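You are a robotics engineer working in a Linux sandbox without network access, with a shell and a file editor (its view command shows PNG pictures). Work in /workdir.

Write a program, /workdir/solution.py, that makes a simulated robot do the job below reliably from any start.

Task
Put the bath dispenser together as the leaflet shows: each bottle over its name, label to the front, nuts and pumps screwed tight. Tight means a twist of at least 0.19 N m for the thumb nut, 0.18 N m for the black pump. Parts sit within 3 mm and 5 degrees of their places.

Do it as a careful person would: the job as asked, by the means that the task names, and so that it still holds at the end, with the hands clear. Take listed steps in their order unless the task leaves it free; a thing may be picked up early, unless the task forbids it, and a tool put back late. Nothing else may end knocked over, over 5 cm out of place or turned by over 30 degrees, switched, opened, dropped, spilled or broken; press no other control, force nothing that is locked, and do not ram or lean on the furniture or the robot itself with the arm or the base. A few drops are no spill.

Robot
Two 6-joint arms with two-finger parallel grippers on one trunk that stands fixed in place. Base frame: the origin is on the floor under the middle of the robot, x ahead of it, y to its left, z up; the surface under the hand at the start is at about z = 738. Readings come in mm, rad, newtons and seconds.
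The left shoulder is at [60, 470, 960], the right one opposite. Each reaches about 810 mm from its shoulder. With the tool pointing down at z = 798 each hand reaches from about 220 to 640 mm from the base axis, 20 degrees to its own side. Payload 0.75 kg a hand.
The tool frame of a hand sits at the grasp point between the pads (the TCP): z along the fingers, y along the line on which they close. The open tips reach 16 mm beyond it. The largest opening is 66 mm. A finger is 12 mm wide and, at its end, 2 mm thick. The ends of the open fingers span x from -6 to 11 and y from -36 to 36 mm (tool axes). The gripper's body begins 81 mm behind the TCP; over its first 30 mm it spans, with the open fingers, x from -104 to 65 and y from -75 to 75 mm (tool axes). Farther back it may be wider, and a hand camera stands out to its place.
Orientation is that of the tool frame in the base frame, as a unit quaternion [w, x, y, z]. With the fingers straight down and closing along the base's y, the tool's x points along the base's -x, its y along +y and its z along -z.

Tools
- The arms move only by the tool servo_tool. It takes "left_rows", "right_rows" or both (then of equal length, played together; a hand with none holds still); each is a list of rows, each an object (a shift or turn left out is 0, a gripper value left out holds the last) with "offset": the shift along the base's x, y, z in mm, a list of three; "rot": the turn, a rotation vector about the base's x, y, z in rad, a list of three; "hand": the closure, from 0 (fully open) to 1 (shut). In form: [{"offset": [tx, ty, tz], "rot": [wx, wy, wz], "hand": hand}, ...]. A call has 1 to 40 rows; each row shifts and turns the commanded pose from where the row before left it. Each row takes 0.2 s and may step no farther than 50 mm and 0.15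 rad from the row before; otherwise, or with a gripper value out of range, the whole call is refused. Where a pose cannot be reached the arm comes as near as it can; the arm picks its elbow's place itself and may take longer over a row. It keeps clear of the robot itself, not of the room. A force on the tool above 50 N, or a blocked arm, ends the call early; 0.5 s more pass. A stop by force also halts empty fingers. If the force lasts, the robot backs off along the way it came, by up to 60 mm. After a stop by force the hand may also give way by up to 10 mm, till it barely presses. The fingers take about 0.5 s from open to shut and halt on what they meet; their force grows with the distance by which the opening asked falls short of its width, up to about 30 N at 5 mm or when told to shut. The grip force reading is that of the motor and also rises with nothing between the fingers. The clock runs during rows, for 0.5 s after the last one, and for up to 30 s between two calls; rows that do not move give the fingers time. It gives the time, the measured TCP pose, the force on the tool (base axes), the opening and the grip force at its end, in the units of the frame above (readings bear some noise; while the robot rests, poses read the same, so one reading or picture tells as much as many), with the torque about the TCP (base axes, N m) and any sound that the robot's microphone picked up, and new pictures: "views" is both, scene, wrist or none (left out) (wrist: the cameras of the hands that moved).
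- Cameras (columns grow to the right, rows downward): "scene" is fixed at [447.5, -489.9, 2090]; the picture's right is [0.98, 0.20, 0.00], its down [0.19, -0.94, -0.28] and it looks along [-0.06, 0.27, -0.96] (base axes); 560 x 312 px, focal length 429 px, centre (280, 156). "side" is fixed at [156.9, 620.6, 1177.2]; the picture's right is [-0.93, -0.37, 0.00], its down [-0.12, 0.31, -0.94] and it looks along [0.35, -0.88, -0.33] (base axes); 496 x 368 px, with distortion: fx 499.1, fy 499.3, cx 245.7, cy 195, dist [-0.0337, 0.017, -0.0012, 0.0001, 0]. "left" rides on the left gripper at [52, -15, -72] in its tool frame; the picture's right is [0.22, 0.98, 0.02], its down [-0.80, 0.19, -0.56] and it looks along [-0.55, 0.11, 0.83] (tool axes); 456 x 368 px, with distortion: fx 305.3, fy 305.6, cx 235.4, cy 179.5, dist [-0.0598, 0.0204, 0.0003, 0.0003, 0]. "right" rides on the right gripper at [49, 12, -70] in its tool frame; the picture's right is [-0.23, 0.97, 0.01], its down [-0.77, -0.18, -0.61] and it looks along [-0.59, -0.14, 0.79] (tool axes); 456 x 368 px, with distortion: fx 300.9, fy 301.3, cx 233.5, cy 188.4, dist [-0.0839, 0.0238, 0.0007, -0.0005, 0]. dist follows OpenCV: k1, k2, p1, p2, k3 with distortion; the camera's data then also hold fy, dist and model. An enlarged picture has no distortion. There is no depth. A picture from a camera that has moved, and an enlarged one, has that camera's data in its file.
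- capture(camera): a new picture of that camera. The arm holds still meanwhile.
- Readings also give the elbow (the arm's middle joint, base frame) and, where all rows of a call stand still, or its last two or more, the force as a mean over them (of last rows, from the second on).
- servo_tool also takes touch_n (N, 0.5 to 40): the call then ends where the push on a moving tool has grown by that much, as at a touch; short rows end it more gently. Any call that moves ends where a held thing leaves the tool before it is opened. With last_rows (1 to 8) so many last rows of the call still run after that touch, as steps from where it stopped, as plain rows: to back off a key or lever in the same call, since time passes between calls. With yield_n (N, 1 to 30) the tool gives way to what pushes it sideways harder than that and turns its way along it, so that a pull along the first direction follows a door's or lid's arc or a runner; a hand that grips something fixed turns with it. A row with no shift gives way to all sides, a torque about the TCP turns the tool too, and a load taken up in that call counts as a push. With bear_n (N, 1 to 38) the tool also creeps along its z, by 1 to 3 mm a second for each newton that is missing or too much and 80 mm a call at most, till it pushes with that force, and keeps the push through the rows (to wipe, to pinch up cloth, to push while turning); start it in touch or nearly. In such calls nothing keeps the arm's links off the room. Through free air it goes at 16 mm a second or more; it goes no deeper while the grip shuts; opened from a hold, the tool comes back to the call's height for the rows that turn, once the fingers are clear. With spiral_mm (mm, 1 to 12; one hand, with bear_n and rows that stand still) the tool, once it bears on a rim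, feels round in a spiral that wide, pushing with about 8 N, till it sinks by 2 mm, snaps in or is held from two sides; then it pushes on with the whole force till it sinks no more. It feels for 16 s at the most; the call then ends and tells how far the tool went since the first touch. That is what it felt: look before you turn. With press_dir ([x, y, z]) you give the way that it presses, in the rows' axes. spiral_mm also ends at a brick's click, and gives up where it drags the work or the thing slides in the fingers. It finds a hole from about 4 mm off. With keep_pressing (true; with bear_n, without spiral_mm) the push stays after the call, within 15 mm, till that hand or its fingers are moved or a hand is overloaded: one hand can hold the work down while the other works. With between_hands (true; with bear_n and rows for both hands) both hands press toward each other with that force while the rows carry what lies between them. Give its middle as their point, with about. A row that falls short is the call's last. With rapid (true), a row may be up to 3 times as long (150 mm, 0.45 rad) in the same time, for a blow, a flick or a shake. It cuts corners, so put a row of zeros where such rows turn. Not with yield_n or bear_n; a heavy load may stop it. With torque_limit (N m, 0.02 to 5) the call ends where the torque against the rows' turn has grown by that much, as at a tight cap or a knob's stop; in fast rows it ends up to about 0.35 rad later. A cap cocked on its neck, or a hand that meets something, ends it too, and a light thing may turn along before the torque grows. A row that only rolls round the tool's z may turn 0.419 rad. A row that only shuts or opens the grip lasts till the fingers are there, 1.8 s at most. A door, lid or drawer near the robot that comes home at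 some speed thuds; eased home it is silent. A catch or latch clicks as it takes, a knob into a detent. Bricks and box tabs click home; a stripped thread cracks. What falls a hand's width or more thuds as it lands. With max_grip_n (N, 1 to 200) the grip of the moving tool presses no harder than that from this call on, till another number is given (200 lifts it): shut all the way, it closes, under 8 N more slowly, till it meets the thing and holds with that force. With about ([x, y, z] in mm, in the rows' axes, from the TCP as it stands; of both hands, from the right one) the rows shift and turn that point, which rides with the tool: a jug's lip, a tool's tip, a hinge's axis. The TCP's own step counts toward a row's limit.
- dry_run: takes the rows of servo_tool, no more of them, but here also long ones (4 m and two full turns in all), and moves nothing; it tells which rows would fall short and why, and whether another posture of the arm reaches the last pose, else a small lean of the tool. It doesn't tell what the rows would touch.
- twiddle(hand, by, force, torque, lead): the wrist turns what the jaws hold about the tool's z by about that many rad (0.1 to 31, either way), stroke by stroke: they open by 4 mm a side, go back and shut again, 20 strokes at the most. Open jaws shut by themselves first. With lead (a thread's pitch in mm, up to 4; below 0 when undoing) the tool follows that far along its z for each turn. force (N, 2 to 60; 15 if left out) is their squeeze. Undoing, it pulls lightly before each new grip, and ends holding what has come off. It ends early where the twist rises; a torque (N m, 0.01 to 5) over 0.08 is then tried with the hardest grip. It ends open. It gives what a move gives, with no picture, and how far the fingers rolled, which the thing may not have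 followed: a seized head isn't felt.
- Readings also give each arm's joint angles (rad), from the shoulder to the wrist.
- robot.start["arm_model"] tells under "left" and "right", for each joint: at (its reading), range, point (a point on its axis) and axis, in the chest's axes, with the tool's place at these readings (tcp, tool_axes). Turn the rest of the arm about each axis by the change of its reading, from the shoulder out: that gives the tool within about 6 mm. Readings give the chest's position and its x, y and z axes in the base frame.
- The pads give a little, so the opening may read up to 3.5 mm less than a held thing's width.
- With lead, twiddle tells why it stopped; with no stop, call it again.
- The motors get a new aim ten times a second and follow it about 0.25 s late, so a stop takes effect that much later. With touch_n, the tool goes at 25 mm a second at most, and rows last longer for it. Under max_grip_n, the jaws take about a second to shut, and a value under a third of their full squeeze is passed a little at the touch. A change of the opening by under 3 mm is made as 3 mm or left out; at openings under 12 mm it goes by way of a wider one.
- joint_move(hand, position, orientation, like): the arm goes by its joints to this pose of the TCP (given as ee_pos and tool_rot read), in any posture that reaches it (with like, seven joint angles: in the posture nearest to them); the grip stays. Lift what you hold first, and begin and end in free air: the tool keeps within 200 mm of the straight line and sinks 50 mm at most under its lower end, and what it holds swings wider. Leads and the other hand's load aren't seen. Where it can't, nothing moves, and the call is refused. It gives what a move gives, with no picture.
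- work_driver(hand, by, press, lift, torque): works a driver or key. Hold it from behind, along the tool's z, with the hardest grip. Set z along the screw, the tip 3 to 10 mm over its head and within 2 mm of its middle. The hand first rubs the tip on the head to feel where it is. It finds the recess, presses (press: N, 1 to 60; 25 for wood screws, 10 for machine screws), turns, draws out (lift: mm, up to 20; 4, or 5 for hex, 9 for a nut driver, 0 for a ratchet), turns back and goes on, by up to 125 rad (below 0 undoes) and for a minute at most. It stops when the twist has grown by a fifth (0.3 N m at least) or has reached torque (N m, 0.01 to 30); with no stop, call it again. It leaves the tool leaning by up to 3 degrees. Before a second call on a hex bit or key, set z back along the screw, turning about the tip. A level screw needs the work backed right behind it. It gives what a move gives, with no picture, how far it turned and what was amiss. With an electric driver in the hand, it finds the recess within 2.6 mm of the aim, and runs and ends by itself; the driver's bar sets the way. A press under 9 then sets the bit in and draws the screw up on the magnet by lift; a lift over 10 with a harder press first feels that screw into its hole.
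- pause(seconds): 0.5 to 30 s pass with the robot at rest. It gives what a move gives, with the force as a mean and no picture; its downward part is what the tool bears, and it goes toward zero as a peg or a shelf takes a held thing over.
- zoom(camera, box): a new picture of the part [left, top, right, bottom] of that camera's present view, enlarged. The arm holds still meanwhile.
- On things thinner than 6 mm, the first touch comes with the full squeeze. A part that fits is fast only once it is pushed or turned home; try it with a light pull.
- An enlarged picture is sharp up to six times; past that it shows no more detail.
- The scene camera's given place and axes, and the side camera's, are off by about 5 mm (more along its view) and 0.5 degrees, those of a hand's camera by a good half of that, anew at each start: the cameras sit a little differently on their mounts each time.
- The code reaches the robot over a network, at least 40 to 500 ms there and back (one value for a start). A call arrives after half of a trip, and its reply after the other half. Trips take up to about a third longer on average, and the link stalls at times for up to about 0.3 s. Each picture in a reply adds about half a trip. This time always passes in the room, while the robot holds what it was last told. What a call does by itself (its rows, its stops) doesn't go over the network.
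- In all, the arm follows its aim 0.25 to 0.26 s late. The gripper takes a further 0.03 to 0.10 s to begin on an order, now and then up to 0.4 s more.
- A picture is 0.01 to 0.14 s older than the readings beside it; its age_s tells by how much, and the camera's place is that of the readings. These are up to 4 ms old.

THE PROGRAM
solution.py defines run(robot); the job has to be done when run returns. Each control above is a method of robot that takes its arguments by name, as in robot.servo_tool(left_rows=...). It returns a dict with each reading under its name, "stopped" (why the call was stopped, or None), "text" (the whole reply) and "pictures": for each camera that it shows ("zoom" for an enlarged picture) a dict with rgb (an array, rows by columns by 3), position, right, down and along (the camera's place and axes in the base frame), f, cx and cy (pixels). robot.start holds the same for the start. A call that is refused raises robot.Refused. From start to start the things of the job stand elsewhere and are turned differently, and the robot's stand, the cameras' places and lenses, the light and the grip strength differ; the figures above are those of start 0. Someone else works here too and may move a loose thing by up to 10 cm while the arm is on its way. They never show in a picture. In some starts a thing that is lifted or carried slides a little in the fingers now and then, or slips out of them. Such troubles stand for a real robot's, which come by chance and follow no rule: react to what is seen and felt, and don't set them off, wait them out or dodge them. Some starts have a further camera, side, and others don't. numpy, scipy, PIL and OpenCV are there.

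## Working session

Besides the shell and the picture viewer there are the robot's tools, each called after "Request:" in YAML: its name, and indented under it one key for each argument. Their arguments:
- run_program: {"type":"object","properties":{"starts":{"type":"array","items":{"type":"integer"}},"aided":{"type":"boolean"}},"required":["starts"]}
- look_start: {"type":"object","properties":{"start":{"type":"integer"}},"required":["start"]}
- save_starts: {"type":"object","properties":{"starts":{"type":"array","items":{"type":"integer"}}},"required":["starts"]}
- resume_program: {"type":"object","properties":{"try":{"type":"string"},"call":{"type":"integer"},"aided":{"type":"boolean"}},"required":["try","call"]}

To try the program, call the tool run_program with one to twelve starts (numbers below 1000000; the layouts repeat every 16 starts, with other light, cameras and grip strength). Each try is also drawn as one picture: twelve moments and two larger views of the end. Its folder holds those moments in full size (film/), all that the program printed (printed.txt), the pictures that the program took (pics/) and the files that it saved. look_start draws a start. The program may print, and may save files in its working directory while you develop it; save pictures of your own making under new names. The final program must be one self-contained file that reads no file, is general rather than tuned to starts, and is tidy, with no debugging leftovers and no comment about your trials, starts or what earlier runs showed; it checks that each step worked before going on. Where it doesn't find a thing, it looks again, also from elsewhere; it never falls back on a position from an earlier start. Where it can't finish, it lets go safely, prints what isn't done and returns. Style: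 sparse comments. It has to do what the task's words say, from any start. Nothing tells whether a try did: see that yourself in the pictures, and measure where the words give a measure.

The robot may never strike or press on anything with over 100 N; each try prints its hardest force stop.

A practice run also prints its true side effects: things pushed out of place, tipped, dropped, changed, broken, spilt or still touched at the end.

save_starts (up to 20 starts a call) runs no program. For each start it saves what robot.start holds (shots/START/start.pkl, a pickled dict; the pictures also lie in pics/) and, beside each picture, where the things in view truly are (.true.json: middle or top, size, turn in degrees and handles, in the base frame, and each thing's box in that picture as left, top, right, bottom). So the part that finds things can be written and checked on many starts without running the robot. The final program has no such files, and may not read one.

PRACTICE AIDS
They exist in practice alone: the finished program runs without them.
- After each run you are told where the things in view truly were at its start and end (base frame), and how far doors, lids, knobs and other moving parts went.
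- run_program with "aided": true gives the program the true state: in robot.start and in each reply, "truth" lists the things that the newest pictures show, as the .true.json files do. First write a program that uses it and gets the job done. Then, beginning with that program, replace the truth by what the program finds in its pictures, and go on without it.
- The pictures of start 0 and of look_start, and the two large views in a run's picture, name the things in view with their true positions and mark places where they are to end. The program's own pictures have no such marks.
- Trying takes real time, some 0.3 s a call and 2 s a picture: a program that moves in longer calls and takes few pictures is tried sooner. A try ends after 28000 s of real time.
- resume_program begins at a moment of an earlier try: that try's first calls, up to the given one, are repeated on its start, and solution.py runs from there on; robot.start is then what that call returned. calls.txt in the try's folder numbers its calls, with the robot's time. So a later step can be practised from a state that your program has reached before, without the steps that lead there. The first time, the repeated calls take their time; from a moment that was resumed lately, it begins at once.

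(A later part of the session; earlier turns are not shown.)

```bash
cd /workdir && cat src/e_find.py src/f_arm.py
```

```text
# ---------------------------------------------------------------- finding things in the overview

class Finder:
    """Slides the outline of a thing, as seen from above, over the edges of the overview."""
    CELL, DIRECTIONS, RIM = 2, 12, 84
    CORNER, CELLS = np.array([220, -590]), np.array([270, 560])

    def __init__(self, view):
        self.view, self.image, self.maps = view, view.smooth(0.7), {}

    def edges(self, z):
        if z not in self.maps:
            size = self.CELLS + 2 * self.RIM
            flat, valid = self.view.flattened(self.image, self.CORNER - self.RIM * self.CELL, size * self.CELL, z)
            gx, gy = cv2.Sobel(flat, -1, 1, 0, scale=1 / 8), cv2.Sobel(flat, -1, 0, 1, scale=1 / 8)
            doubled = np.dstack([(gx * gx - gy * gy).sum(2), 2 * (gx * gy).sum(2)])
            doubled *= (cv2.erode(valid.astype(np.uint8), np.ones((7, 7))) / (norm(doubled) + 25))[..., None]
            doubled = (blur(doubled, 1.3) - 0.7 * blur(doubled, 5))[::self.CELL, ::self.CELL]
            self.maps[z] = [doubled @ level(2 * PI * i / self.DIRECTIONS)[:2].astype(np.float32)
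                            for i in range(self.DIRECTIONS)]
        return self.maps[z]

    def scores(self, thing):
        eye = thing.place + 3000 * Z
        points, along = thing.outline(eye)
        use = np.flatnonzero(~thing.hides(points, eye) & (np.abs(along[:, 2]) < 0.5))
        use = use[::len(use) // 110 + 1]
        cells = (points[use, :2] / self.CELL).round().astype(int) + self.RIM
        ways = ((heading(along[use].T) / PI + 0.5) * self.DIRECTIONS).round().astype(int) % self.DIRECTIONS
        total = np.zeros(self.CELLS[::-1], np.float32)
        for (i, j), way, z in zip(cells, ways, 4 * (points[use, 2] / 4).round()):
            total += self.edges(z)[way][j:j + self.CELLS[1], i:i + self.CELLS[0]]
        return total / len(use)

    def search(self, variants, count, allowed=None):
        """The best places for any of the variants (things at x = y = 0), as pairs of score and thing."""
        best, which = np.full(self.CELLS[::-1], -1, np.float32), np.zeros(self.CELLS[::-1], int)
        for n, variant in enumerate(variants):
            scores = self.scores(variant)
            which[scores > best] = n
            best = np.maximum(best, scores)
        peaks = np.argwhere(best == cv2.dilate(best, np.ones((11, 11))))
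        found = []
        for j, i in sorted(peaks, key=lambda peak: -best[tuple(peak)]):
            variant = variants[which[j, i]]
            thing = variant.at(shifted(variant.T, np.r_[self.CORNER + self.CELL * np.array([i, j]), 0]))
            if allowed is None or allowed(thing):
                found.append((float(best[j, i]), thing))
            if len(found) == count:
                break
        return found


YAWS = dict(stand=(180, 1.5), plate=(180, 1.5), block=(180, 2), bottle=(90, 6), nut=(1, 1), pump=(360, 8))


def standing(kind, z, scale):
    return [Thing(kind, pose(Z * z, rot(Z * yaw)), scale) for yaw in np.radians(np.arange(0, *YAWS[kind]))]


def nearest_views(thing, views, count=5):
    points = thing.surface()
    return sorted(views, key=lambda view: -view.shows(points).mean() / norm(view.eye - thing.place))[:count]


def overlaps(thing, others):
    return any(np.mean(a.distance(b.core()) < (1 if a.kind == 'plate' else -4)) > 0.06
               for other in others for a, b in ((thing, other), (other, thing)))


def candidates(finder, variants, count, others, views, spread, allowed=lambda thing: True):
    """Things fitted to the overview, each with a rating, the best first."""
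    rated = []
    for score, thing in finder.search(variants, count, lambda t: allowed(t) and not overlaps(t, others)):
        shares = [fit(thing, [finder.view], others, spread, reaches=(3, 2, 1.4, 1))[0]]
        if views:
            shares.append(fit(thing.at(thing.T), nearest_views(thing, views), others, spread / 10, reaches=(2, 1.4, 1))[0])
        rated.append((score + 2 * np.mean(shares), thing))
    return sorted(rated, key=lambda pair: -pair[0])


def find_all(overview, views, table):
    """The stand, the pump block and all parts."""
    finder, things = Finder(overview), []

    def take(count, variants, spread=STANDING, **options):
        wanted = len(things) + count
        for rating, thing in candidates(finder, variants, count + 5, things, views, spread, **options):
            trace('candidate', thing.kind, rating, thing.place)  #D
            if len(things) < wanted and rating > 0.85 and not overlaps(thing, things):
                things.append(thing)
        if len(things) < wanted:
            raise Failed(f'a {variants[0].kind} was not found')

    take(1, sum([standing('stand', table, k) for k in np.arange(0.88, 1.13, 0.03)], []), STANDING + GROWING)
    stand = things[0]
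    fit(stand, [overview] + nearest_views(stand, views, 10), [], STANDING + GROWING, reaches=(2, 1.4, 1, 1))
    k = stand.scale
    take(3, standing('bottle', table, k))
    take(1, standing('plate', table + REST_TOP, k), STANDING + RISING)
    take(1, standing('block', table, k))
    block = things[-1]
    take(3, standing('pump', table + BLOCK_TOP * k, k), allowed=lambda t: np.all(np.abs(block.local(t.place)[:2]) < (95, 12)))
    take(2, standing('nut', table, k))
    return things


# ---------------------------------------------------------------- reading labels and name tags

def front_patches(thing, xs, y, zs, views, others):
    """The colours of a grid on a thing's front from each view that shows it, with the view's sharpness."""
    grid = thing.point(np.stack(np.broadcast_arrays(xs, y, zs[:, None]), -1))
    points = grid[::3, ::3].reshape(-1, 3)
    for view in views:
        facing = -unit(view.eye - points.mean(0)) @ thing.T[:3, 1]
        if facing > 0.1 and view.shows(points).all() and not any(t.hides(points, view.eye, 1).any() for t in others):
            yield sample(view.rgb, view.pixels(grid)).astype(float), min(facing * view.f / view.depth(points).mean(), 1)


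def label_signs(bottle, views, others):
    """For each quarter turn: the evidence that it brings the label to the bottle's front."""
    zs, signs = np.arange(39.0, 94), np.zeros(4)
    shading = np.vander((zs - 66) / 28, 3)
    for quarter in range(4):
        face = bottle.at(bottle.T @ pose(R=rot(Z * quarter * PI / 2)))
        for patch, sharpness in front_patches(face, np.arange(-12.0, 13), -25, zs, views, others):
            profile, fits = np.log(patch.mean((1, 2)) + 5), []
            for shift in np.arange(-2, 2.1, 0.5) / max(sharpness, 0.25) ** 0.7:
                lines = sum(ink * np.exp(-0.5 * (zs - z - shift) ** 2 / (size ** 2 + 0.5 / sharpness ** 2))
                            for z, size, ink in LABEL_LINES)
                terms = np.c_[-lines, shading]
                weights = np.linalg.lstsq(terms, profile, rcond=None)[0]
                fits.append(weights[0] / (np.std(profile - terms @ weights) + 0.008))
            trace('label', quarter, sharpness, max(fits))  #D
            signs[quarter] += sharpness * np.clip(max(fits) / 2 - 2, -1, 2)
    return signs


def hue(colours):
    logs = np.log(np.reshape(colours, (-1, 3)) + 8)
    return np.median(logs - logs.mean(1, keepdims=True), axis=0)


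def bottle_hue(bottle, view):
    rim = level(np.arange(0, 2 * PI, 0.1))
    rim = bottle.point(np.concatenate([rim / np.abs(rim).max(1, keepdims=True) * 21 + z * Z for z in (99, 102, 105)]))
    return hue(view.colours(rim))


def assign(seen, known):
    """For each seen hue the index of the known one that it is, whatever the colour cast."""
    seen, known = np.array(seen), np.array(known)
    return min(itertools.permutations(range(len(known))), key=lambda order: ((seen - known[list(order)]) ** 2).sum())


def tag_hues(stand, views, others):
    """The hues of the three name tags against the slate, or None where one was not seen."""
    hues = []
    for x in -PITCH, 0, PITCH:
        patches = front_patches(stand, x + np.arange(-24.0, 25, 2), -45, np.arange(13.0, 38), views, others)
        found = [hue(patch[:14]) - hue(patch[20:]) for patch, _ in patches]
        if not found:
            return None
        hues.append(np.median(found, axis=0))
    return hues
# ---------------------------------------------------------------- one arm

OPEN, TIP, PAD_X, REACH = 66.0, 16.0, 2.5, 595.0
SHOULDER_JOINT = np.eye(6)[1]
FINGER = np.array([[[x, y, z] for x in np.linspace(*xs, 5) for y in ys]
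                   for z, xs, ys in ((TIP, (-3, 8), (0, 2)), (-50, (-28, 28), (6, 31)))])


def balls(xs, ys, zs, radius):
    return [[x, y, z, radius] for x in xs for y in ys for z in zs]


HAND_BALLS = np.array(
    balls((-12, 15), np.linspace(-64, 64, 9), (-87,), 14) + balls((0,), (0,), range(-115, -221, -21), 33)
    + balls((-92,), (-12, 12), (-118,), 16) + balls((-70, -45), (-12, 12), (-128,), 16)
    + balls((42, 56), (-14, 0, 14), (-80,), 14))


def fingers(width, shares=(0, 1)):
    one = np.concatenate([FINGER[0] + s * (FINGER[1] - FINGER[0]) for s in shares]) + Y * width / 2
    return np.array([one, one * (1, -1, 1)])


def between(a, b, share):
    return pose(a[:3, 3] + share * (b - a)[:3, 3], rot(share * rotvec(b @ inv(a))) @ a[:3, :3])


class Arm:
    """Moves by true poses, making up for the sag and the friction of the joints."""

    def __init__(self, cell, name):
        self.cell, self.robot, self.name, self.side = cell, cell.robot, name, 1 if name == 'right' else -1
        start = self.robot.start
        self.kin = Kinematics(np.array([60, -470.0 * self.side, 960]))
        self.held = self.grip = None
        self.play = np.zeros(6)
        self.read(start)
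        self.optics = start['pictures'][name]
        self.lens = inv(self.kin.as_read(self.q)) @ View(self.optics).given

    def read(self, reply):
        angles = np.array(reply[self.name + '_joint angles'])
        self.q = angles[[0, 1, 3, 4, 5, 6]] * [self.side, 1, 1, self.side, 1, self.side]
        self.rounding = reply[self.name + '_ee_pos'] - self.kin.as_read(self.q)[:3, 3]
        self.width = reply[self.name + '_grip_width']
        self.force = np.array(reply[self.name + '_contact_force'])
        self.torque = np.array(reply[self.name + '_ft_torque'])
        if self.held:
            self.held.T = self.T @ self.grip

    @property
    def T(self):
        return shifted(self.kin.tool(self.q), self.rounding)

    def wrist(self, T):
        return T[:3, 3] - HAND * T[:3, 2] - self.kin.base[:3, 3]

    def solve(self, T, margin=0.0):
        """Joint angles for a pose, or None."""
        if norm(self.wrist(T)) > REACH - 50 * margin:
            return None
        q = self.kin.joints(T)
        return q if within_limits(q, margin) else None

    def pulled_in(self, T, reach=REACH):
        wrist = self.wrist(T)
        excess = norm(wrist[:2]) - np.sqrt(max(reach ** 2 - wrist[2] ** 2, 0))
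        return shifted(T, -level(heading(wrist)) * max(excess, 0))

    def body(self, q, width):
        """Balls (x, y, z, radius) that cover the fingers, the hand and the forearm."""
        T, elbow, wrist = chain(q + self.kin.bent(q))
        pads = fingers(width, (0, 0.06, 0.13, 0.22, 0.33, 0.47, 0.62, 0.8, 1)).reshape(-1, 3)
        centres = np.r_[apply(T, np.r_[pads, HAND_BALLS[:, :3]]), np.linspace(wrist, elbow, 10)]
        return np.c_[apply(self.kin.base, centres), np.r_[np.zeros(len(pads)), HAND_BALLS[:, 3], np.full(10, 30)]]

    def aim(self, q):
        return q - [0, 0.015 * np.sin(q[1] + BEND) + 0.006, 0.008, 0, 0, 0] + self.play

    def send(self, rows, **options):
        for first in range(0, len(rows), 40):
            reply = self.robot.servo_tool(**{self.name + '_rows': rows[first:first + 40]}, **options)
            for arm in self.cell.arms.values():
                arm.read(reply)
            if reply['stopped']:
                self.play = self.play + self.q - self.aim(self.q)
                break
        return reply

    def rows(self, aims, stride=1):
        poses, rows = [self.kin.as_read(q) for q in aims], []
        for a, b in zip(poses, poses[1:]):
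            shift, turn = (b - a)[:3, 3], rotvec(b @ inv(a))
            parts = int(max(norm(shift) / 49, norm(turn) / 0.148) / stride) + 1
            rows += [{'offset': (shift / parts).tolist(), 'rot': (turn / parts).tolist()} for _ in range(parts)]
        return rows

    def follow(self, path, pace=1.0, **options):
        """Goes through a list of joint angles, gently at both ends; returns the last reply."""
        path = np.array([self.q] + list(path))
        poses = [self.kin.as_read(q) for q in path]
        folding = np.abs(np.diff(path[:, 2])) / np.clip(0.1 * path[1:, 2] - 0.02, 0.03, 0.2)
        run = np.cumsum([0] + [max(norm((b - a)[:3, 3]) / 32, norm(rotvec(b @ inv(a))) / 0.105, fold, 1e-6)
                               for a, b, fold in zip(poses, poses[1:], folding)])
        count = int(np.ceil(run[-1] / pace + np.clip(run[-1] / pace, 1, 2)))
        speeds = np.minimum(3, np.minimum(np.arange(count), np.arange(count)[::-1]) + 1)
        marks = np.cumsum(speeds) / speeds.sum() * run[-1]
        aims, last = [self.aim(self.q)], self.q
        friction = np.array([0.001, 2.9e-5 * self.lever(), 0.005, 0.002, 0.002, 0.002])
        for q in np.array([np.interp(marks, run, column) for column in path.T]).T:
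            self.play, last = np.clip(self.play + 16 * (q - last), -friction, friction), q
            aims.append(self.aim(q))
        if pace > 1:
            options['rapid'] = True
        return self.send(self.rows(aims, 3 if pace > 1 else 1), **options)

    def go(self, path, pace):
        """Goes through free air. Friction in the joints can pass for a push, so it goes on slower after a stop."""
        for _ in range(4):
            if not self.follow(path, pace)['stopped']:
                return
            path, pace = path[np.argmin(norm(path - self.q)):], 0.45 * min(pace, 1)
        raise Failed('the arm was stopped on its way')

    def line(self, a, b):
        count = int(max(norm((b - a)[:3, 3]) / 10, norm(rotvec(b @ inv(a))) / 0.08)) + 1
        return [self.kin.joints(self.pulled_in(between(a, b, (i + 1) / count))) for i in range(count)]

    def slide(self, T, pace=0.4):
        self.go(self.line(self.kin.tool(self.q), shifted(T, -self.rounding)), pace)

    def lever(self):
        return norm((self.T[:3, 3] - self.kin.shoulder)[:2])

    def settle(self, T, tolerance=1.0, points=((PAD_X, 0, TIP),), slack=1.5):
        """Corrects the pose till the given points of the tool are where T puts them."""
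        for tried in range(10):
            error = apply(T, points) - apply(self.T, points)
            aside, rise = max(norm(error[:, :2]).max(), 40 * norm(rotvec(T @ inv(self.T)))), error[:, 2].mean()
            trace('settle %.1f %.1f' % (aside, rise))  #D
            if aside < tolerance * (1 + 0.08 * tried) and abs(rise) < slack:
                return
            self.slide(shifted(T, -Z * rise * (abs(rise) < 0.6 * slack)))

    def press(self, force, seconds, **options):
        """Sinks till the tool bears on something."""
        reply = self.send([{}] * round(5 * seconds), bear_n=force, press_dir=[0, 0, -1], **options)
        self.play[1] = 2.9e-5 * self.lever()
        return reply

    def shut(self):
        self.send([{'hand': 1.0}])

    def open(self, width=OPEN):
        return self.send([{'hand': float(np.clip(1 - width / OPEN, 0, 1))}])

    def picture(self, points=None, margin=12):
        """An undistorted picture, enlarged to the given points, with the fingers masked."""
        size = np.array(self.optics['rgb'].shape[1::-1], float)
        box = np.r_[0, 0, size]
        if points is not None:
            plain = View(self.optics)
            plain.T = self.T @ self.kin.mount @ self.lens
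            box = plain.box_around(points, margin)
        view = View(self.robot.zoom(camera=self.name, box=box.tolist())['pictures']['zoom'], self)
        view.T = self.kin.camera(self.q, view.given)
        for finger in fingers(self.width - 2, (-0.015, 1)):
            view.cover(apply(self.T, finger))
        return view
```

```bash
cd /workdir && cat src/g_plan.py src/h_cell.py
```

```text
# ---------------------------------------------------------------- planning

LIFT = dict(bottle=38, plate=36, nut=20, pump=110)
BACK_OFF = 45
LEANS = np.radians(np.arange(-50, 51, 5))
AROUND = np.radians(np.arange(0, 360, 15))


class Grasp:
    """A tool pose in a part's frame, with the lowest corner of the fingertips at the given spot."""

    def __init__(self, part, spot, yaw, lean, width, side=0.0, cost=0.0, in_hole=False):
        R = tool_axes(yaw, lean, side)
        middle = part.scale * np.array(spot) + Z * (3 * np.cos(lean) + 5.5 * abs(np.sin(lean)))
        self.T = pose(middle - R @ (PAD_X, 0, TIP - 3), R)
        self.width, self.lean, self.in_hole = width * part.scale, lean, in_hole
        self.opening = min(OPEN, self.width + 16)
        self.lift = 5 if in_hole else LIFT[part.kind] * part.scale
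        self.cost = cost + 2 * lean ** 2 + 0.5 * max(-lean, 0) + 4 * abs(side)

    def spares(self, part):
        """Whether the fingers pass a pump's spout."""
        if part.kind != 'pump':
            return True
        shut, spread = [apply(self.T, fingers(width, np.linspace(0, 0.8, 12)).reshape(-1, 3))
                        for width in (self.width - 2, self.opening - 2)]
        swept = np.concatenate([shut] + [spread + (backed_off(self.T, by) - self.T)[:3, 3] for by in (12, 24, 36)])
        return Thing('spout', pose(), part.scale).distance(swept).min() > 1.5


def round_grasp(part, yaw, lean):
    low, width = (5, 25) if part.kind == 'nut' else (6, 32)
    return Grasp(part, (0, 0, low - 4 * abs(lean)), yaw, lean, width)


def grasps(part):
    """Families of grasps that the part's symmetry makes alike, the best first."""
    if part.kind == 'bottle':
        found = [[Grasp(part, (0, 0, 82), yaw, lean, 50)] for yaw in AROUND[::6] for lean in LEANS]
        found += [[Grasp(part, (0, 0, 112), yaw, lean, 23, cost=1.2)] for yaw in AROUND for lean in LEANS]
    elif part.kind == 'plate':
        found = []
        for lean, side in itertools.product(LEANS, np.linspace(-0.2, 0.2, 5)):
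            found += [[Grasp(part, (x * np.cos(yaw), 0, -2.5 + 8 * abs(side)), yaw, lean, 44, side, abs(x) / 250)
                       for yaw in (0, PI)] for x in (0, -36, 36, -112, 112)]
            found += [[Grasp(part, (x, 0, 0), yaw, lean, 55, side, 2, True)] for x in (-111, 111) for yaw in (-PI / 2, PI / 2)]
    else:
        found = [[round_grasp(part, yaw, lean) for yaw in AROUND] for lean in LEANS]
    return sorted(found, key=lambda family: family[0].cost)


def backed_off(T, by=BACK_OFF):
    way = Z - T[:3, 2]
    return shifted(T, way * by / way[2])


class Planner:
    """Keeps the arms clear of the things on the table."""

    def __init__(self):
        self.things, self.table, self.arms = [], Calibration.ROUGH_TABLE, {}

    def besides(self, *things):
        return [t for t in self.things if t not in things]

    def room(self, body, things):
        """Least distance of some balls from the table and from the things."""
        least = (body[:, 2] - body[:, 3]).min() - self.table
        for thing in things:
            near = norm(body[:, :3] - thing.place) < (260 if thing.kind != 'nut' else 90)
            if near.any():
                least = min(least, (thing.distance(body[near, :3]) - body[near, 3]).min())
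        return least

    def clearance(self, arm, T, opening, things):
        q = arm.solve(T, 0.06)
        if q is None:
            return -1.0
        body = arm.body(q, opening)
        body[:, 3] += 6 * (body[:, 3] > 0)
        return self.room(body, things) - 2

    def ease(self, arm, grasp, part, at):
        """How well the arm can take the part from this pose, or leave it there; 0 if it cannot."""
        T, others = at @ grasp.T, self.besides(part)
        lifted, backed = shifted(T, Z * grasp.lift), backed_off(T)
        if T[2, 2] > -0.5 or any(arm.solve(p, 0.06) is None for p in (lifted, T, backed)) or not grasp.spares(part):
            return 0.0
        least = 8.0
        for tool, opening, rise in [(between(T, backed, s), grasp.opening, 0) for s in (0, 0.4, 1)] + [
                (lifted, grasp.width + 6, grasp.lift)]:
            itself = [] if grasp.in_hole else [part.at(shifted(at, Z * rise))]
            least = min(least, self.clearance(arm, tool, opening, others))
            if least <= 0 or self.clearance(arm, tool, opening, itself) <= 0:
                return 0.0
        q = arm.solve(T)
        return 10 + least - abs(q[5]) - 4 * abs(q[3])

    def best_way(self, arm, family, part, at):
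        ease, grasp = max(((self.ease(arm, grasp, part, at), grasp) for grasp in family), key=lambda pair: pair[0])
        return grasp if ease > 0 else None

    def ways(self, part, start, end, families):
        """Arms and grasps that carry the part, each with the pose in which it then ends."""
        for family, arm in itertools.product(families, self.arms.values()):
            last = self.best_way(arm, family, part, end)
            first = last and (last if start is end else self.best_way(arm, family, part, start))
            if first:
                yield arm, first, end @ last.T @ inv(first.T), family

    def stopovers(self, part):
        """Poses in which a part can be left to be taken anew."""
        if part.kind == 'plate':
            return [turned(shifted(part.T, -8 * X), Z * by, part.place) for by in np.radians([-15, 15, -22, 22, -30, 30])]
        if part.kind == 'pump':
            necks = [pose(t.point(Z * PUMP_SET)) for t in self.things if t.kind == 'bottle']
            return [T for T in necks if norm(T[:3, 3] - part.place) > 30]
        spots = np.array([[x, y, self.table] for x in range(290, 421, 15) for y in range(-150, 151, 15)])
        room = np.min([t.distance(spots + 8 * Z) for t in self.besides(part)], 0)
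        far = np.max([norm((spots - arm.kin.shoulder)[:, :2]) for arm in self.arms.values()], 0)
        order = np.argsort(np.maximum(far, 560) - 2 * np.minimum(room, 90) + 0.1 * np.abs(spots[:, 0] - 340))
        return [pose(spots[i], rot(Z * yaw)) for i in order[room[order] > 50][:9:3]
                for yaw in (AROUND[::2] if part.kind == 'bottle' else [0])]

    def next_leg(self, part, goal):
        """The arm, grasp and destination of the next leg of a part's way to its goal."""
        families = grasps(part)
        plans = [(way[1].cost, way) for way in itertools.islice(self.ways(part, part.T, goal, families), 1)]
        detour = 0.4 if part.kind in ('bottle', 'nut') else 0.5
        if not plans or plans[0][0] > detour:
            firsts, lasts = [[way[3] for way in itertools.islice(self.ways(part, T, T, families), count)]
                             for T, count in ((part.T, 12), (goal, 150 if part.kind == 'plate' else 12))]
            rivals = [t for t in self.besides(part) if part.kind != 'pump' or t.kind == 'pump']
            for spot in self.stopovers(part):
                if all(t.distance(part.at(spot).core()).min() > 8 for t in rivals):
                    first = next(self.ways(part, part.T, spot, firsts), None)
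                    last = first and next(self.ways(part, first[2], goal, lasts), None)
                    if last:
                        turn = norm(rotvec(goal @ inv(first[2]))) + norm(rotvec(part.T @ inv(first[2])))
                        plans.append((detour + 0.3 * first[1].cost + last[1].cost + 0.01 * turn, first))
        if not plans:
            raise Failed(f'the {part.kind} is out of reach')
        return min(plans, key=lambda plan: plan[0])[1][:3]

    def sweeps(self, part):
        """Arms, leans and falling runs of tool yaws along which a seated part can be turned."""
        others, centre, found = self.besides(part), pose(part.place), []
        for lean, arm in itertools.product(np.radians([0, 8, 15, 20, 25, 30, 35, 40]), self.arms.values()):
            def fits(yaw):
                grasp = round_grasp(part, yaw, lean)
                T = centre @ grasp.T
                return (norm(arm.wrist(T)) < REACH - 7 and arm.solve(backed_off(T)) is not None
                        and self.clearance(arm, T, grasp.opening - 4, others) > 0)

            yaws = heading(part.place - arm.kin.shoulder) + np.radians(np.arange(165, -166, -5))
            runs = [list(run) for good, run in itertools.groupby(yaws, fits) if good]
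            found += [(arm, lean, np.array(run)) for run in runs if len(run) > 7]
        return found

    def next_stroke(self, part, sweeps, last_arm):
        """The longest and most upright of the sweeps, begun where the fingers pass the spout."""
        best = 0, None
        for arm, lean, yaws in sweeps:
            for first, yaw in enumerate(yaws[:-3]):
                worth = (min(len(yaws) - first, 44) + 0.01 * len(yaws)) * (1 - lean) * (1 + 0.6 * (arm is last_arm))
                if worth > best[0] and round_grasp(part, yaw - yaw_of(part.T), lean).spares(part):
                    best = worth, (arm, lean, yaws[first:])
        if best[1] is None:
            raise Failed(f'the {part.kind} cannot be turned')
        return best[1]

    def crossing(self, arm, a, b):
        """Joint angles from a to b that swing round the shoulder and keep a load upright where they can."""
        plain = np.linspace(a, b, int(np.abs((b - a) * (2, 2, 1.5, 1, 1, 0.6)).max() / 0.07) + 2)
        if arm.held is None:
            return list(plain)
        A, B = arm.kin.tool(a), arm.kin.tool(b)
        u, v = A[:3, 3] - arm.kin.shoulder, B[:3, 3] - arm.kin.shoulder
        rough, reach = (b - a) @ (1, 0, 0, 0, 0, -1), max(norm(arm.wrist(A)), norm(arm.wrist(B)), 570)
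        turn, path = rough + wrap(yaw_of(B @ inv(A)) - rough), []
        for s in np.linspace(0, 1, len(plain)):
            T = between(A, turned(B, -Z * turn, B[:3, 3]), s)
            out = level(heading(u) + s * (heading(v) - heading(u))) * ((1 - s) * norm(u[:2]) + s * norm(v[:2]))
            T[:2, 3] = (arm.kin.shoulder + out)[:2]
            path.append(arm.solve(arm.pulled_in(turned(T, Z * turn * s, T[:3, 3]), reach), -0.05))
        if any(q is None for q in path) or np.abs(np.diff(path, axis=0)).max() > 0.4:
            return list(plain)
        return path

    def route(self, arm, goal):
        """Joint angles up, across and down to a pose, no higher than need be."""
        others = self.besides(arm.held)

        def room(q):
            body = arm.body(q, arm.width)
            if arm.held:
                load = arm.held.at(arm.kin.tool(q) @ arm.grip).surface()
                body = np.r_[body, np.c_[load, np.zeros(len(load))]]
            return self.room(body, others)

        start, best = arm.kin.tool(arm.q), (0, None)
        slack = min(room(arm.q), room(arm.kin.joints(goal)), 4) - 3
        for height in np.r_[np.arange(min(start[2, 3], goal[2, 3]), self.table + 380, 25), self.table + 380]:
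            a, b = [arm.pulled_in(shifted(T, Z * rise), max(norm(arm.wrist(T)) - 0.3 * rise, 570))
                    for T in (start, goal) for rise in [max(height - T[2, 3], 0)]]
            up, down = arm.line(start, a), arm.line(b, goal)
            across = self.crossing(arm, up[-1], arm.kin.joints(b))
            if all(within_limits(q, -0.05) and room(q) > slack for q in up + down):
                least = min(map(room, across))
                if least > best[0]:
                    best = least, up + across + down
                if least > 22:
                    break
        if best[1] is None:
            raise Failed('no free way for the arm')
        return best[1]
# ---------------------------------------------------------------- looking and handling

# bearing and radius of the wrist, height, lean, side lean and turn of the tool
SURVEY = [(0.0, 330, 1000, 0, 0, 0.9), (0.1, 520, 960, 0, 0, 2.0), (0.6, 560, 955, -0.3, 0, 2.6),
          (1.0, 420, 990, 0, 0.35, 1.3), (1.05, 540, 955, 0.4, 0, 0.7), (0.7, 330, 955, 0.5, 0, 0),
          (0.75, 520, 1010, 0, -0.35, 0), (1.1, 520, 955, 0.3, 0, -0.5), (0.9, 560, 955, 0, 0, -1.4),
          (0.5, 540, 965, -0.3, 0, -2.6), (0.35, 440, 955, 0, 0.35, -1.7), (0.2, 330, 960, 0.35, -0.3, -0.7)]


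class Cell(Planner):
    def __init__(self, robot):
        super().__init__()
        self.robot, self.scene = robot, View(robot.start['pictures']['scene'])
        self.arms = {name: Arm(self, name) for name in ('left', 'right')}

    def park(self, arm):
        rest = np.array([-1.2 * arm.side, -0.1, 1.6, 0, 1.5, 0])
        if np.abs(arm.q - rest).max() > 0.15:
            arm.go(self.route(arm, arm.kin.tool(rest)), 1.5)

    def travel(self, arm, T):
        for other in self.arms.values():
            if other is not arm:
                self.park(other)
        arm.go(self.route(arm, T), 0.7 if arm.held else 1.0)

    def from_above(self, points, margin=25):
        view = View(self.robot.zoom(camera='scene', box=self.scene.box_around(points, margin).tolist())['pictures']['zoom'])
        view.T = self.scene.T
        for arm in self.arms.values():
            body = arm.body(arm.q, arm.width)
            view.cover_balls(np.r_[body, np.linspace(body[-1] + (0, 0, 0, 25), np.r_[arm.kin.shoulder, 55], 8)])
        return view

    def overview(self):
        for arm in self.arms.values():
            self.park(arm)
        size = np.array(self.scene.valid.shape[::-1])
        tile = size / min(6, self.scene.depth(np.array([500, -50, self.table])) / self.scene.f)
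        area = np.stack(np.meshgrid(np.arange(215, 800, 15), np.arange(-600, 540, 15), self.table + np.array([0, 160])), -1)
        uv = self.scene.pixels(area.reshape(-1, 3))[self.scene.shows(area)]
        tiles = []
        for index in np.unique((uv - uv.min(0)) // (tile - 3), axis=0):
            corner = np.clip(uv.min(0) + index * (tile - 3), 0, size - tile)
            box = np.r_[corner, np.minimum(corner + tile, size)]
            tiles.append(View(self.robot.zoom(camera='scene', box=box.tolist())['pictures']['zoom']))
        view = stitched(tiles)
        view.T = self.scene.T
        return view

    def calibrate(self):
        """Looks at the table from many postures; returns the overview and the hands' pictures."""
        overview, views = self.overview(), []
        calibration = Calibration(overview, self.arms)
        for arm in self.arms.values():
            matched = 0
            for bearing, radius, z, lean, side, turn in SURVEY:
                R = tool_axes((bearing - turn) * arm.side, lean, side * arm.side)
                spot = arm.kin.shoulder + level(bearing * arm.side) * radius + R[:, 2] * HAND
                arm.go(self.crossing(arm, arm.q, arm.kin.joints(pose(np.r_[spot[:2], z], R))), 1.4)
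                arm.send([{}])
                views.append(arm.picture())
                matched += calibration.add(views[-1])
            self.park(arm)
            if matched < 6:
                raise Failed(f'the {arm.name} arm could not be calibrated')
        calibration.solve()
        overview.T = self.scene.T = calibration.scene
        self.table = calibration.table
        for view in views:
            view.T = self.arms[view.name].kin.camera(view.q, view.given)
        return overview, views
```

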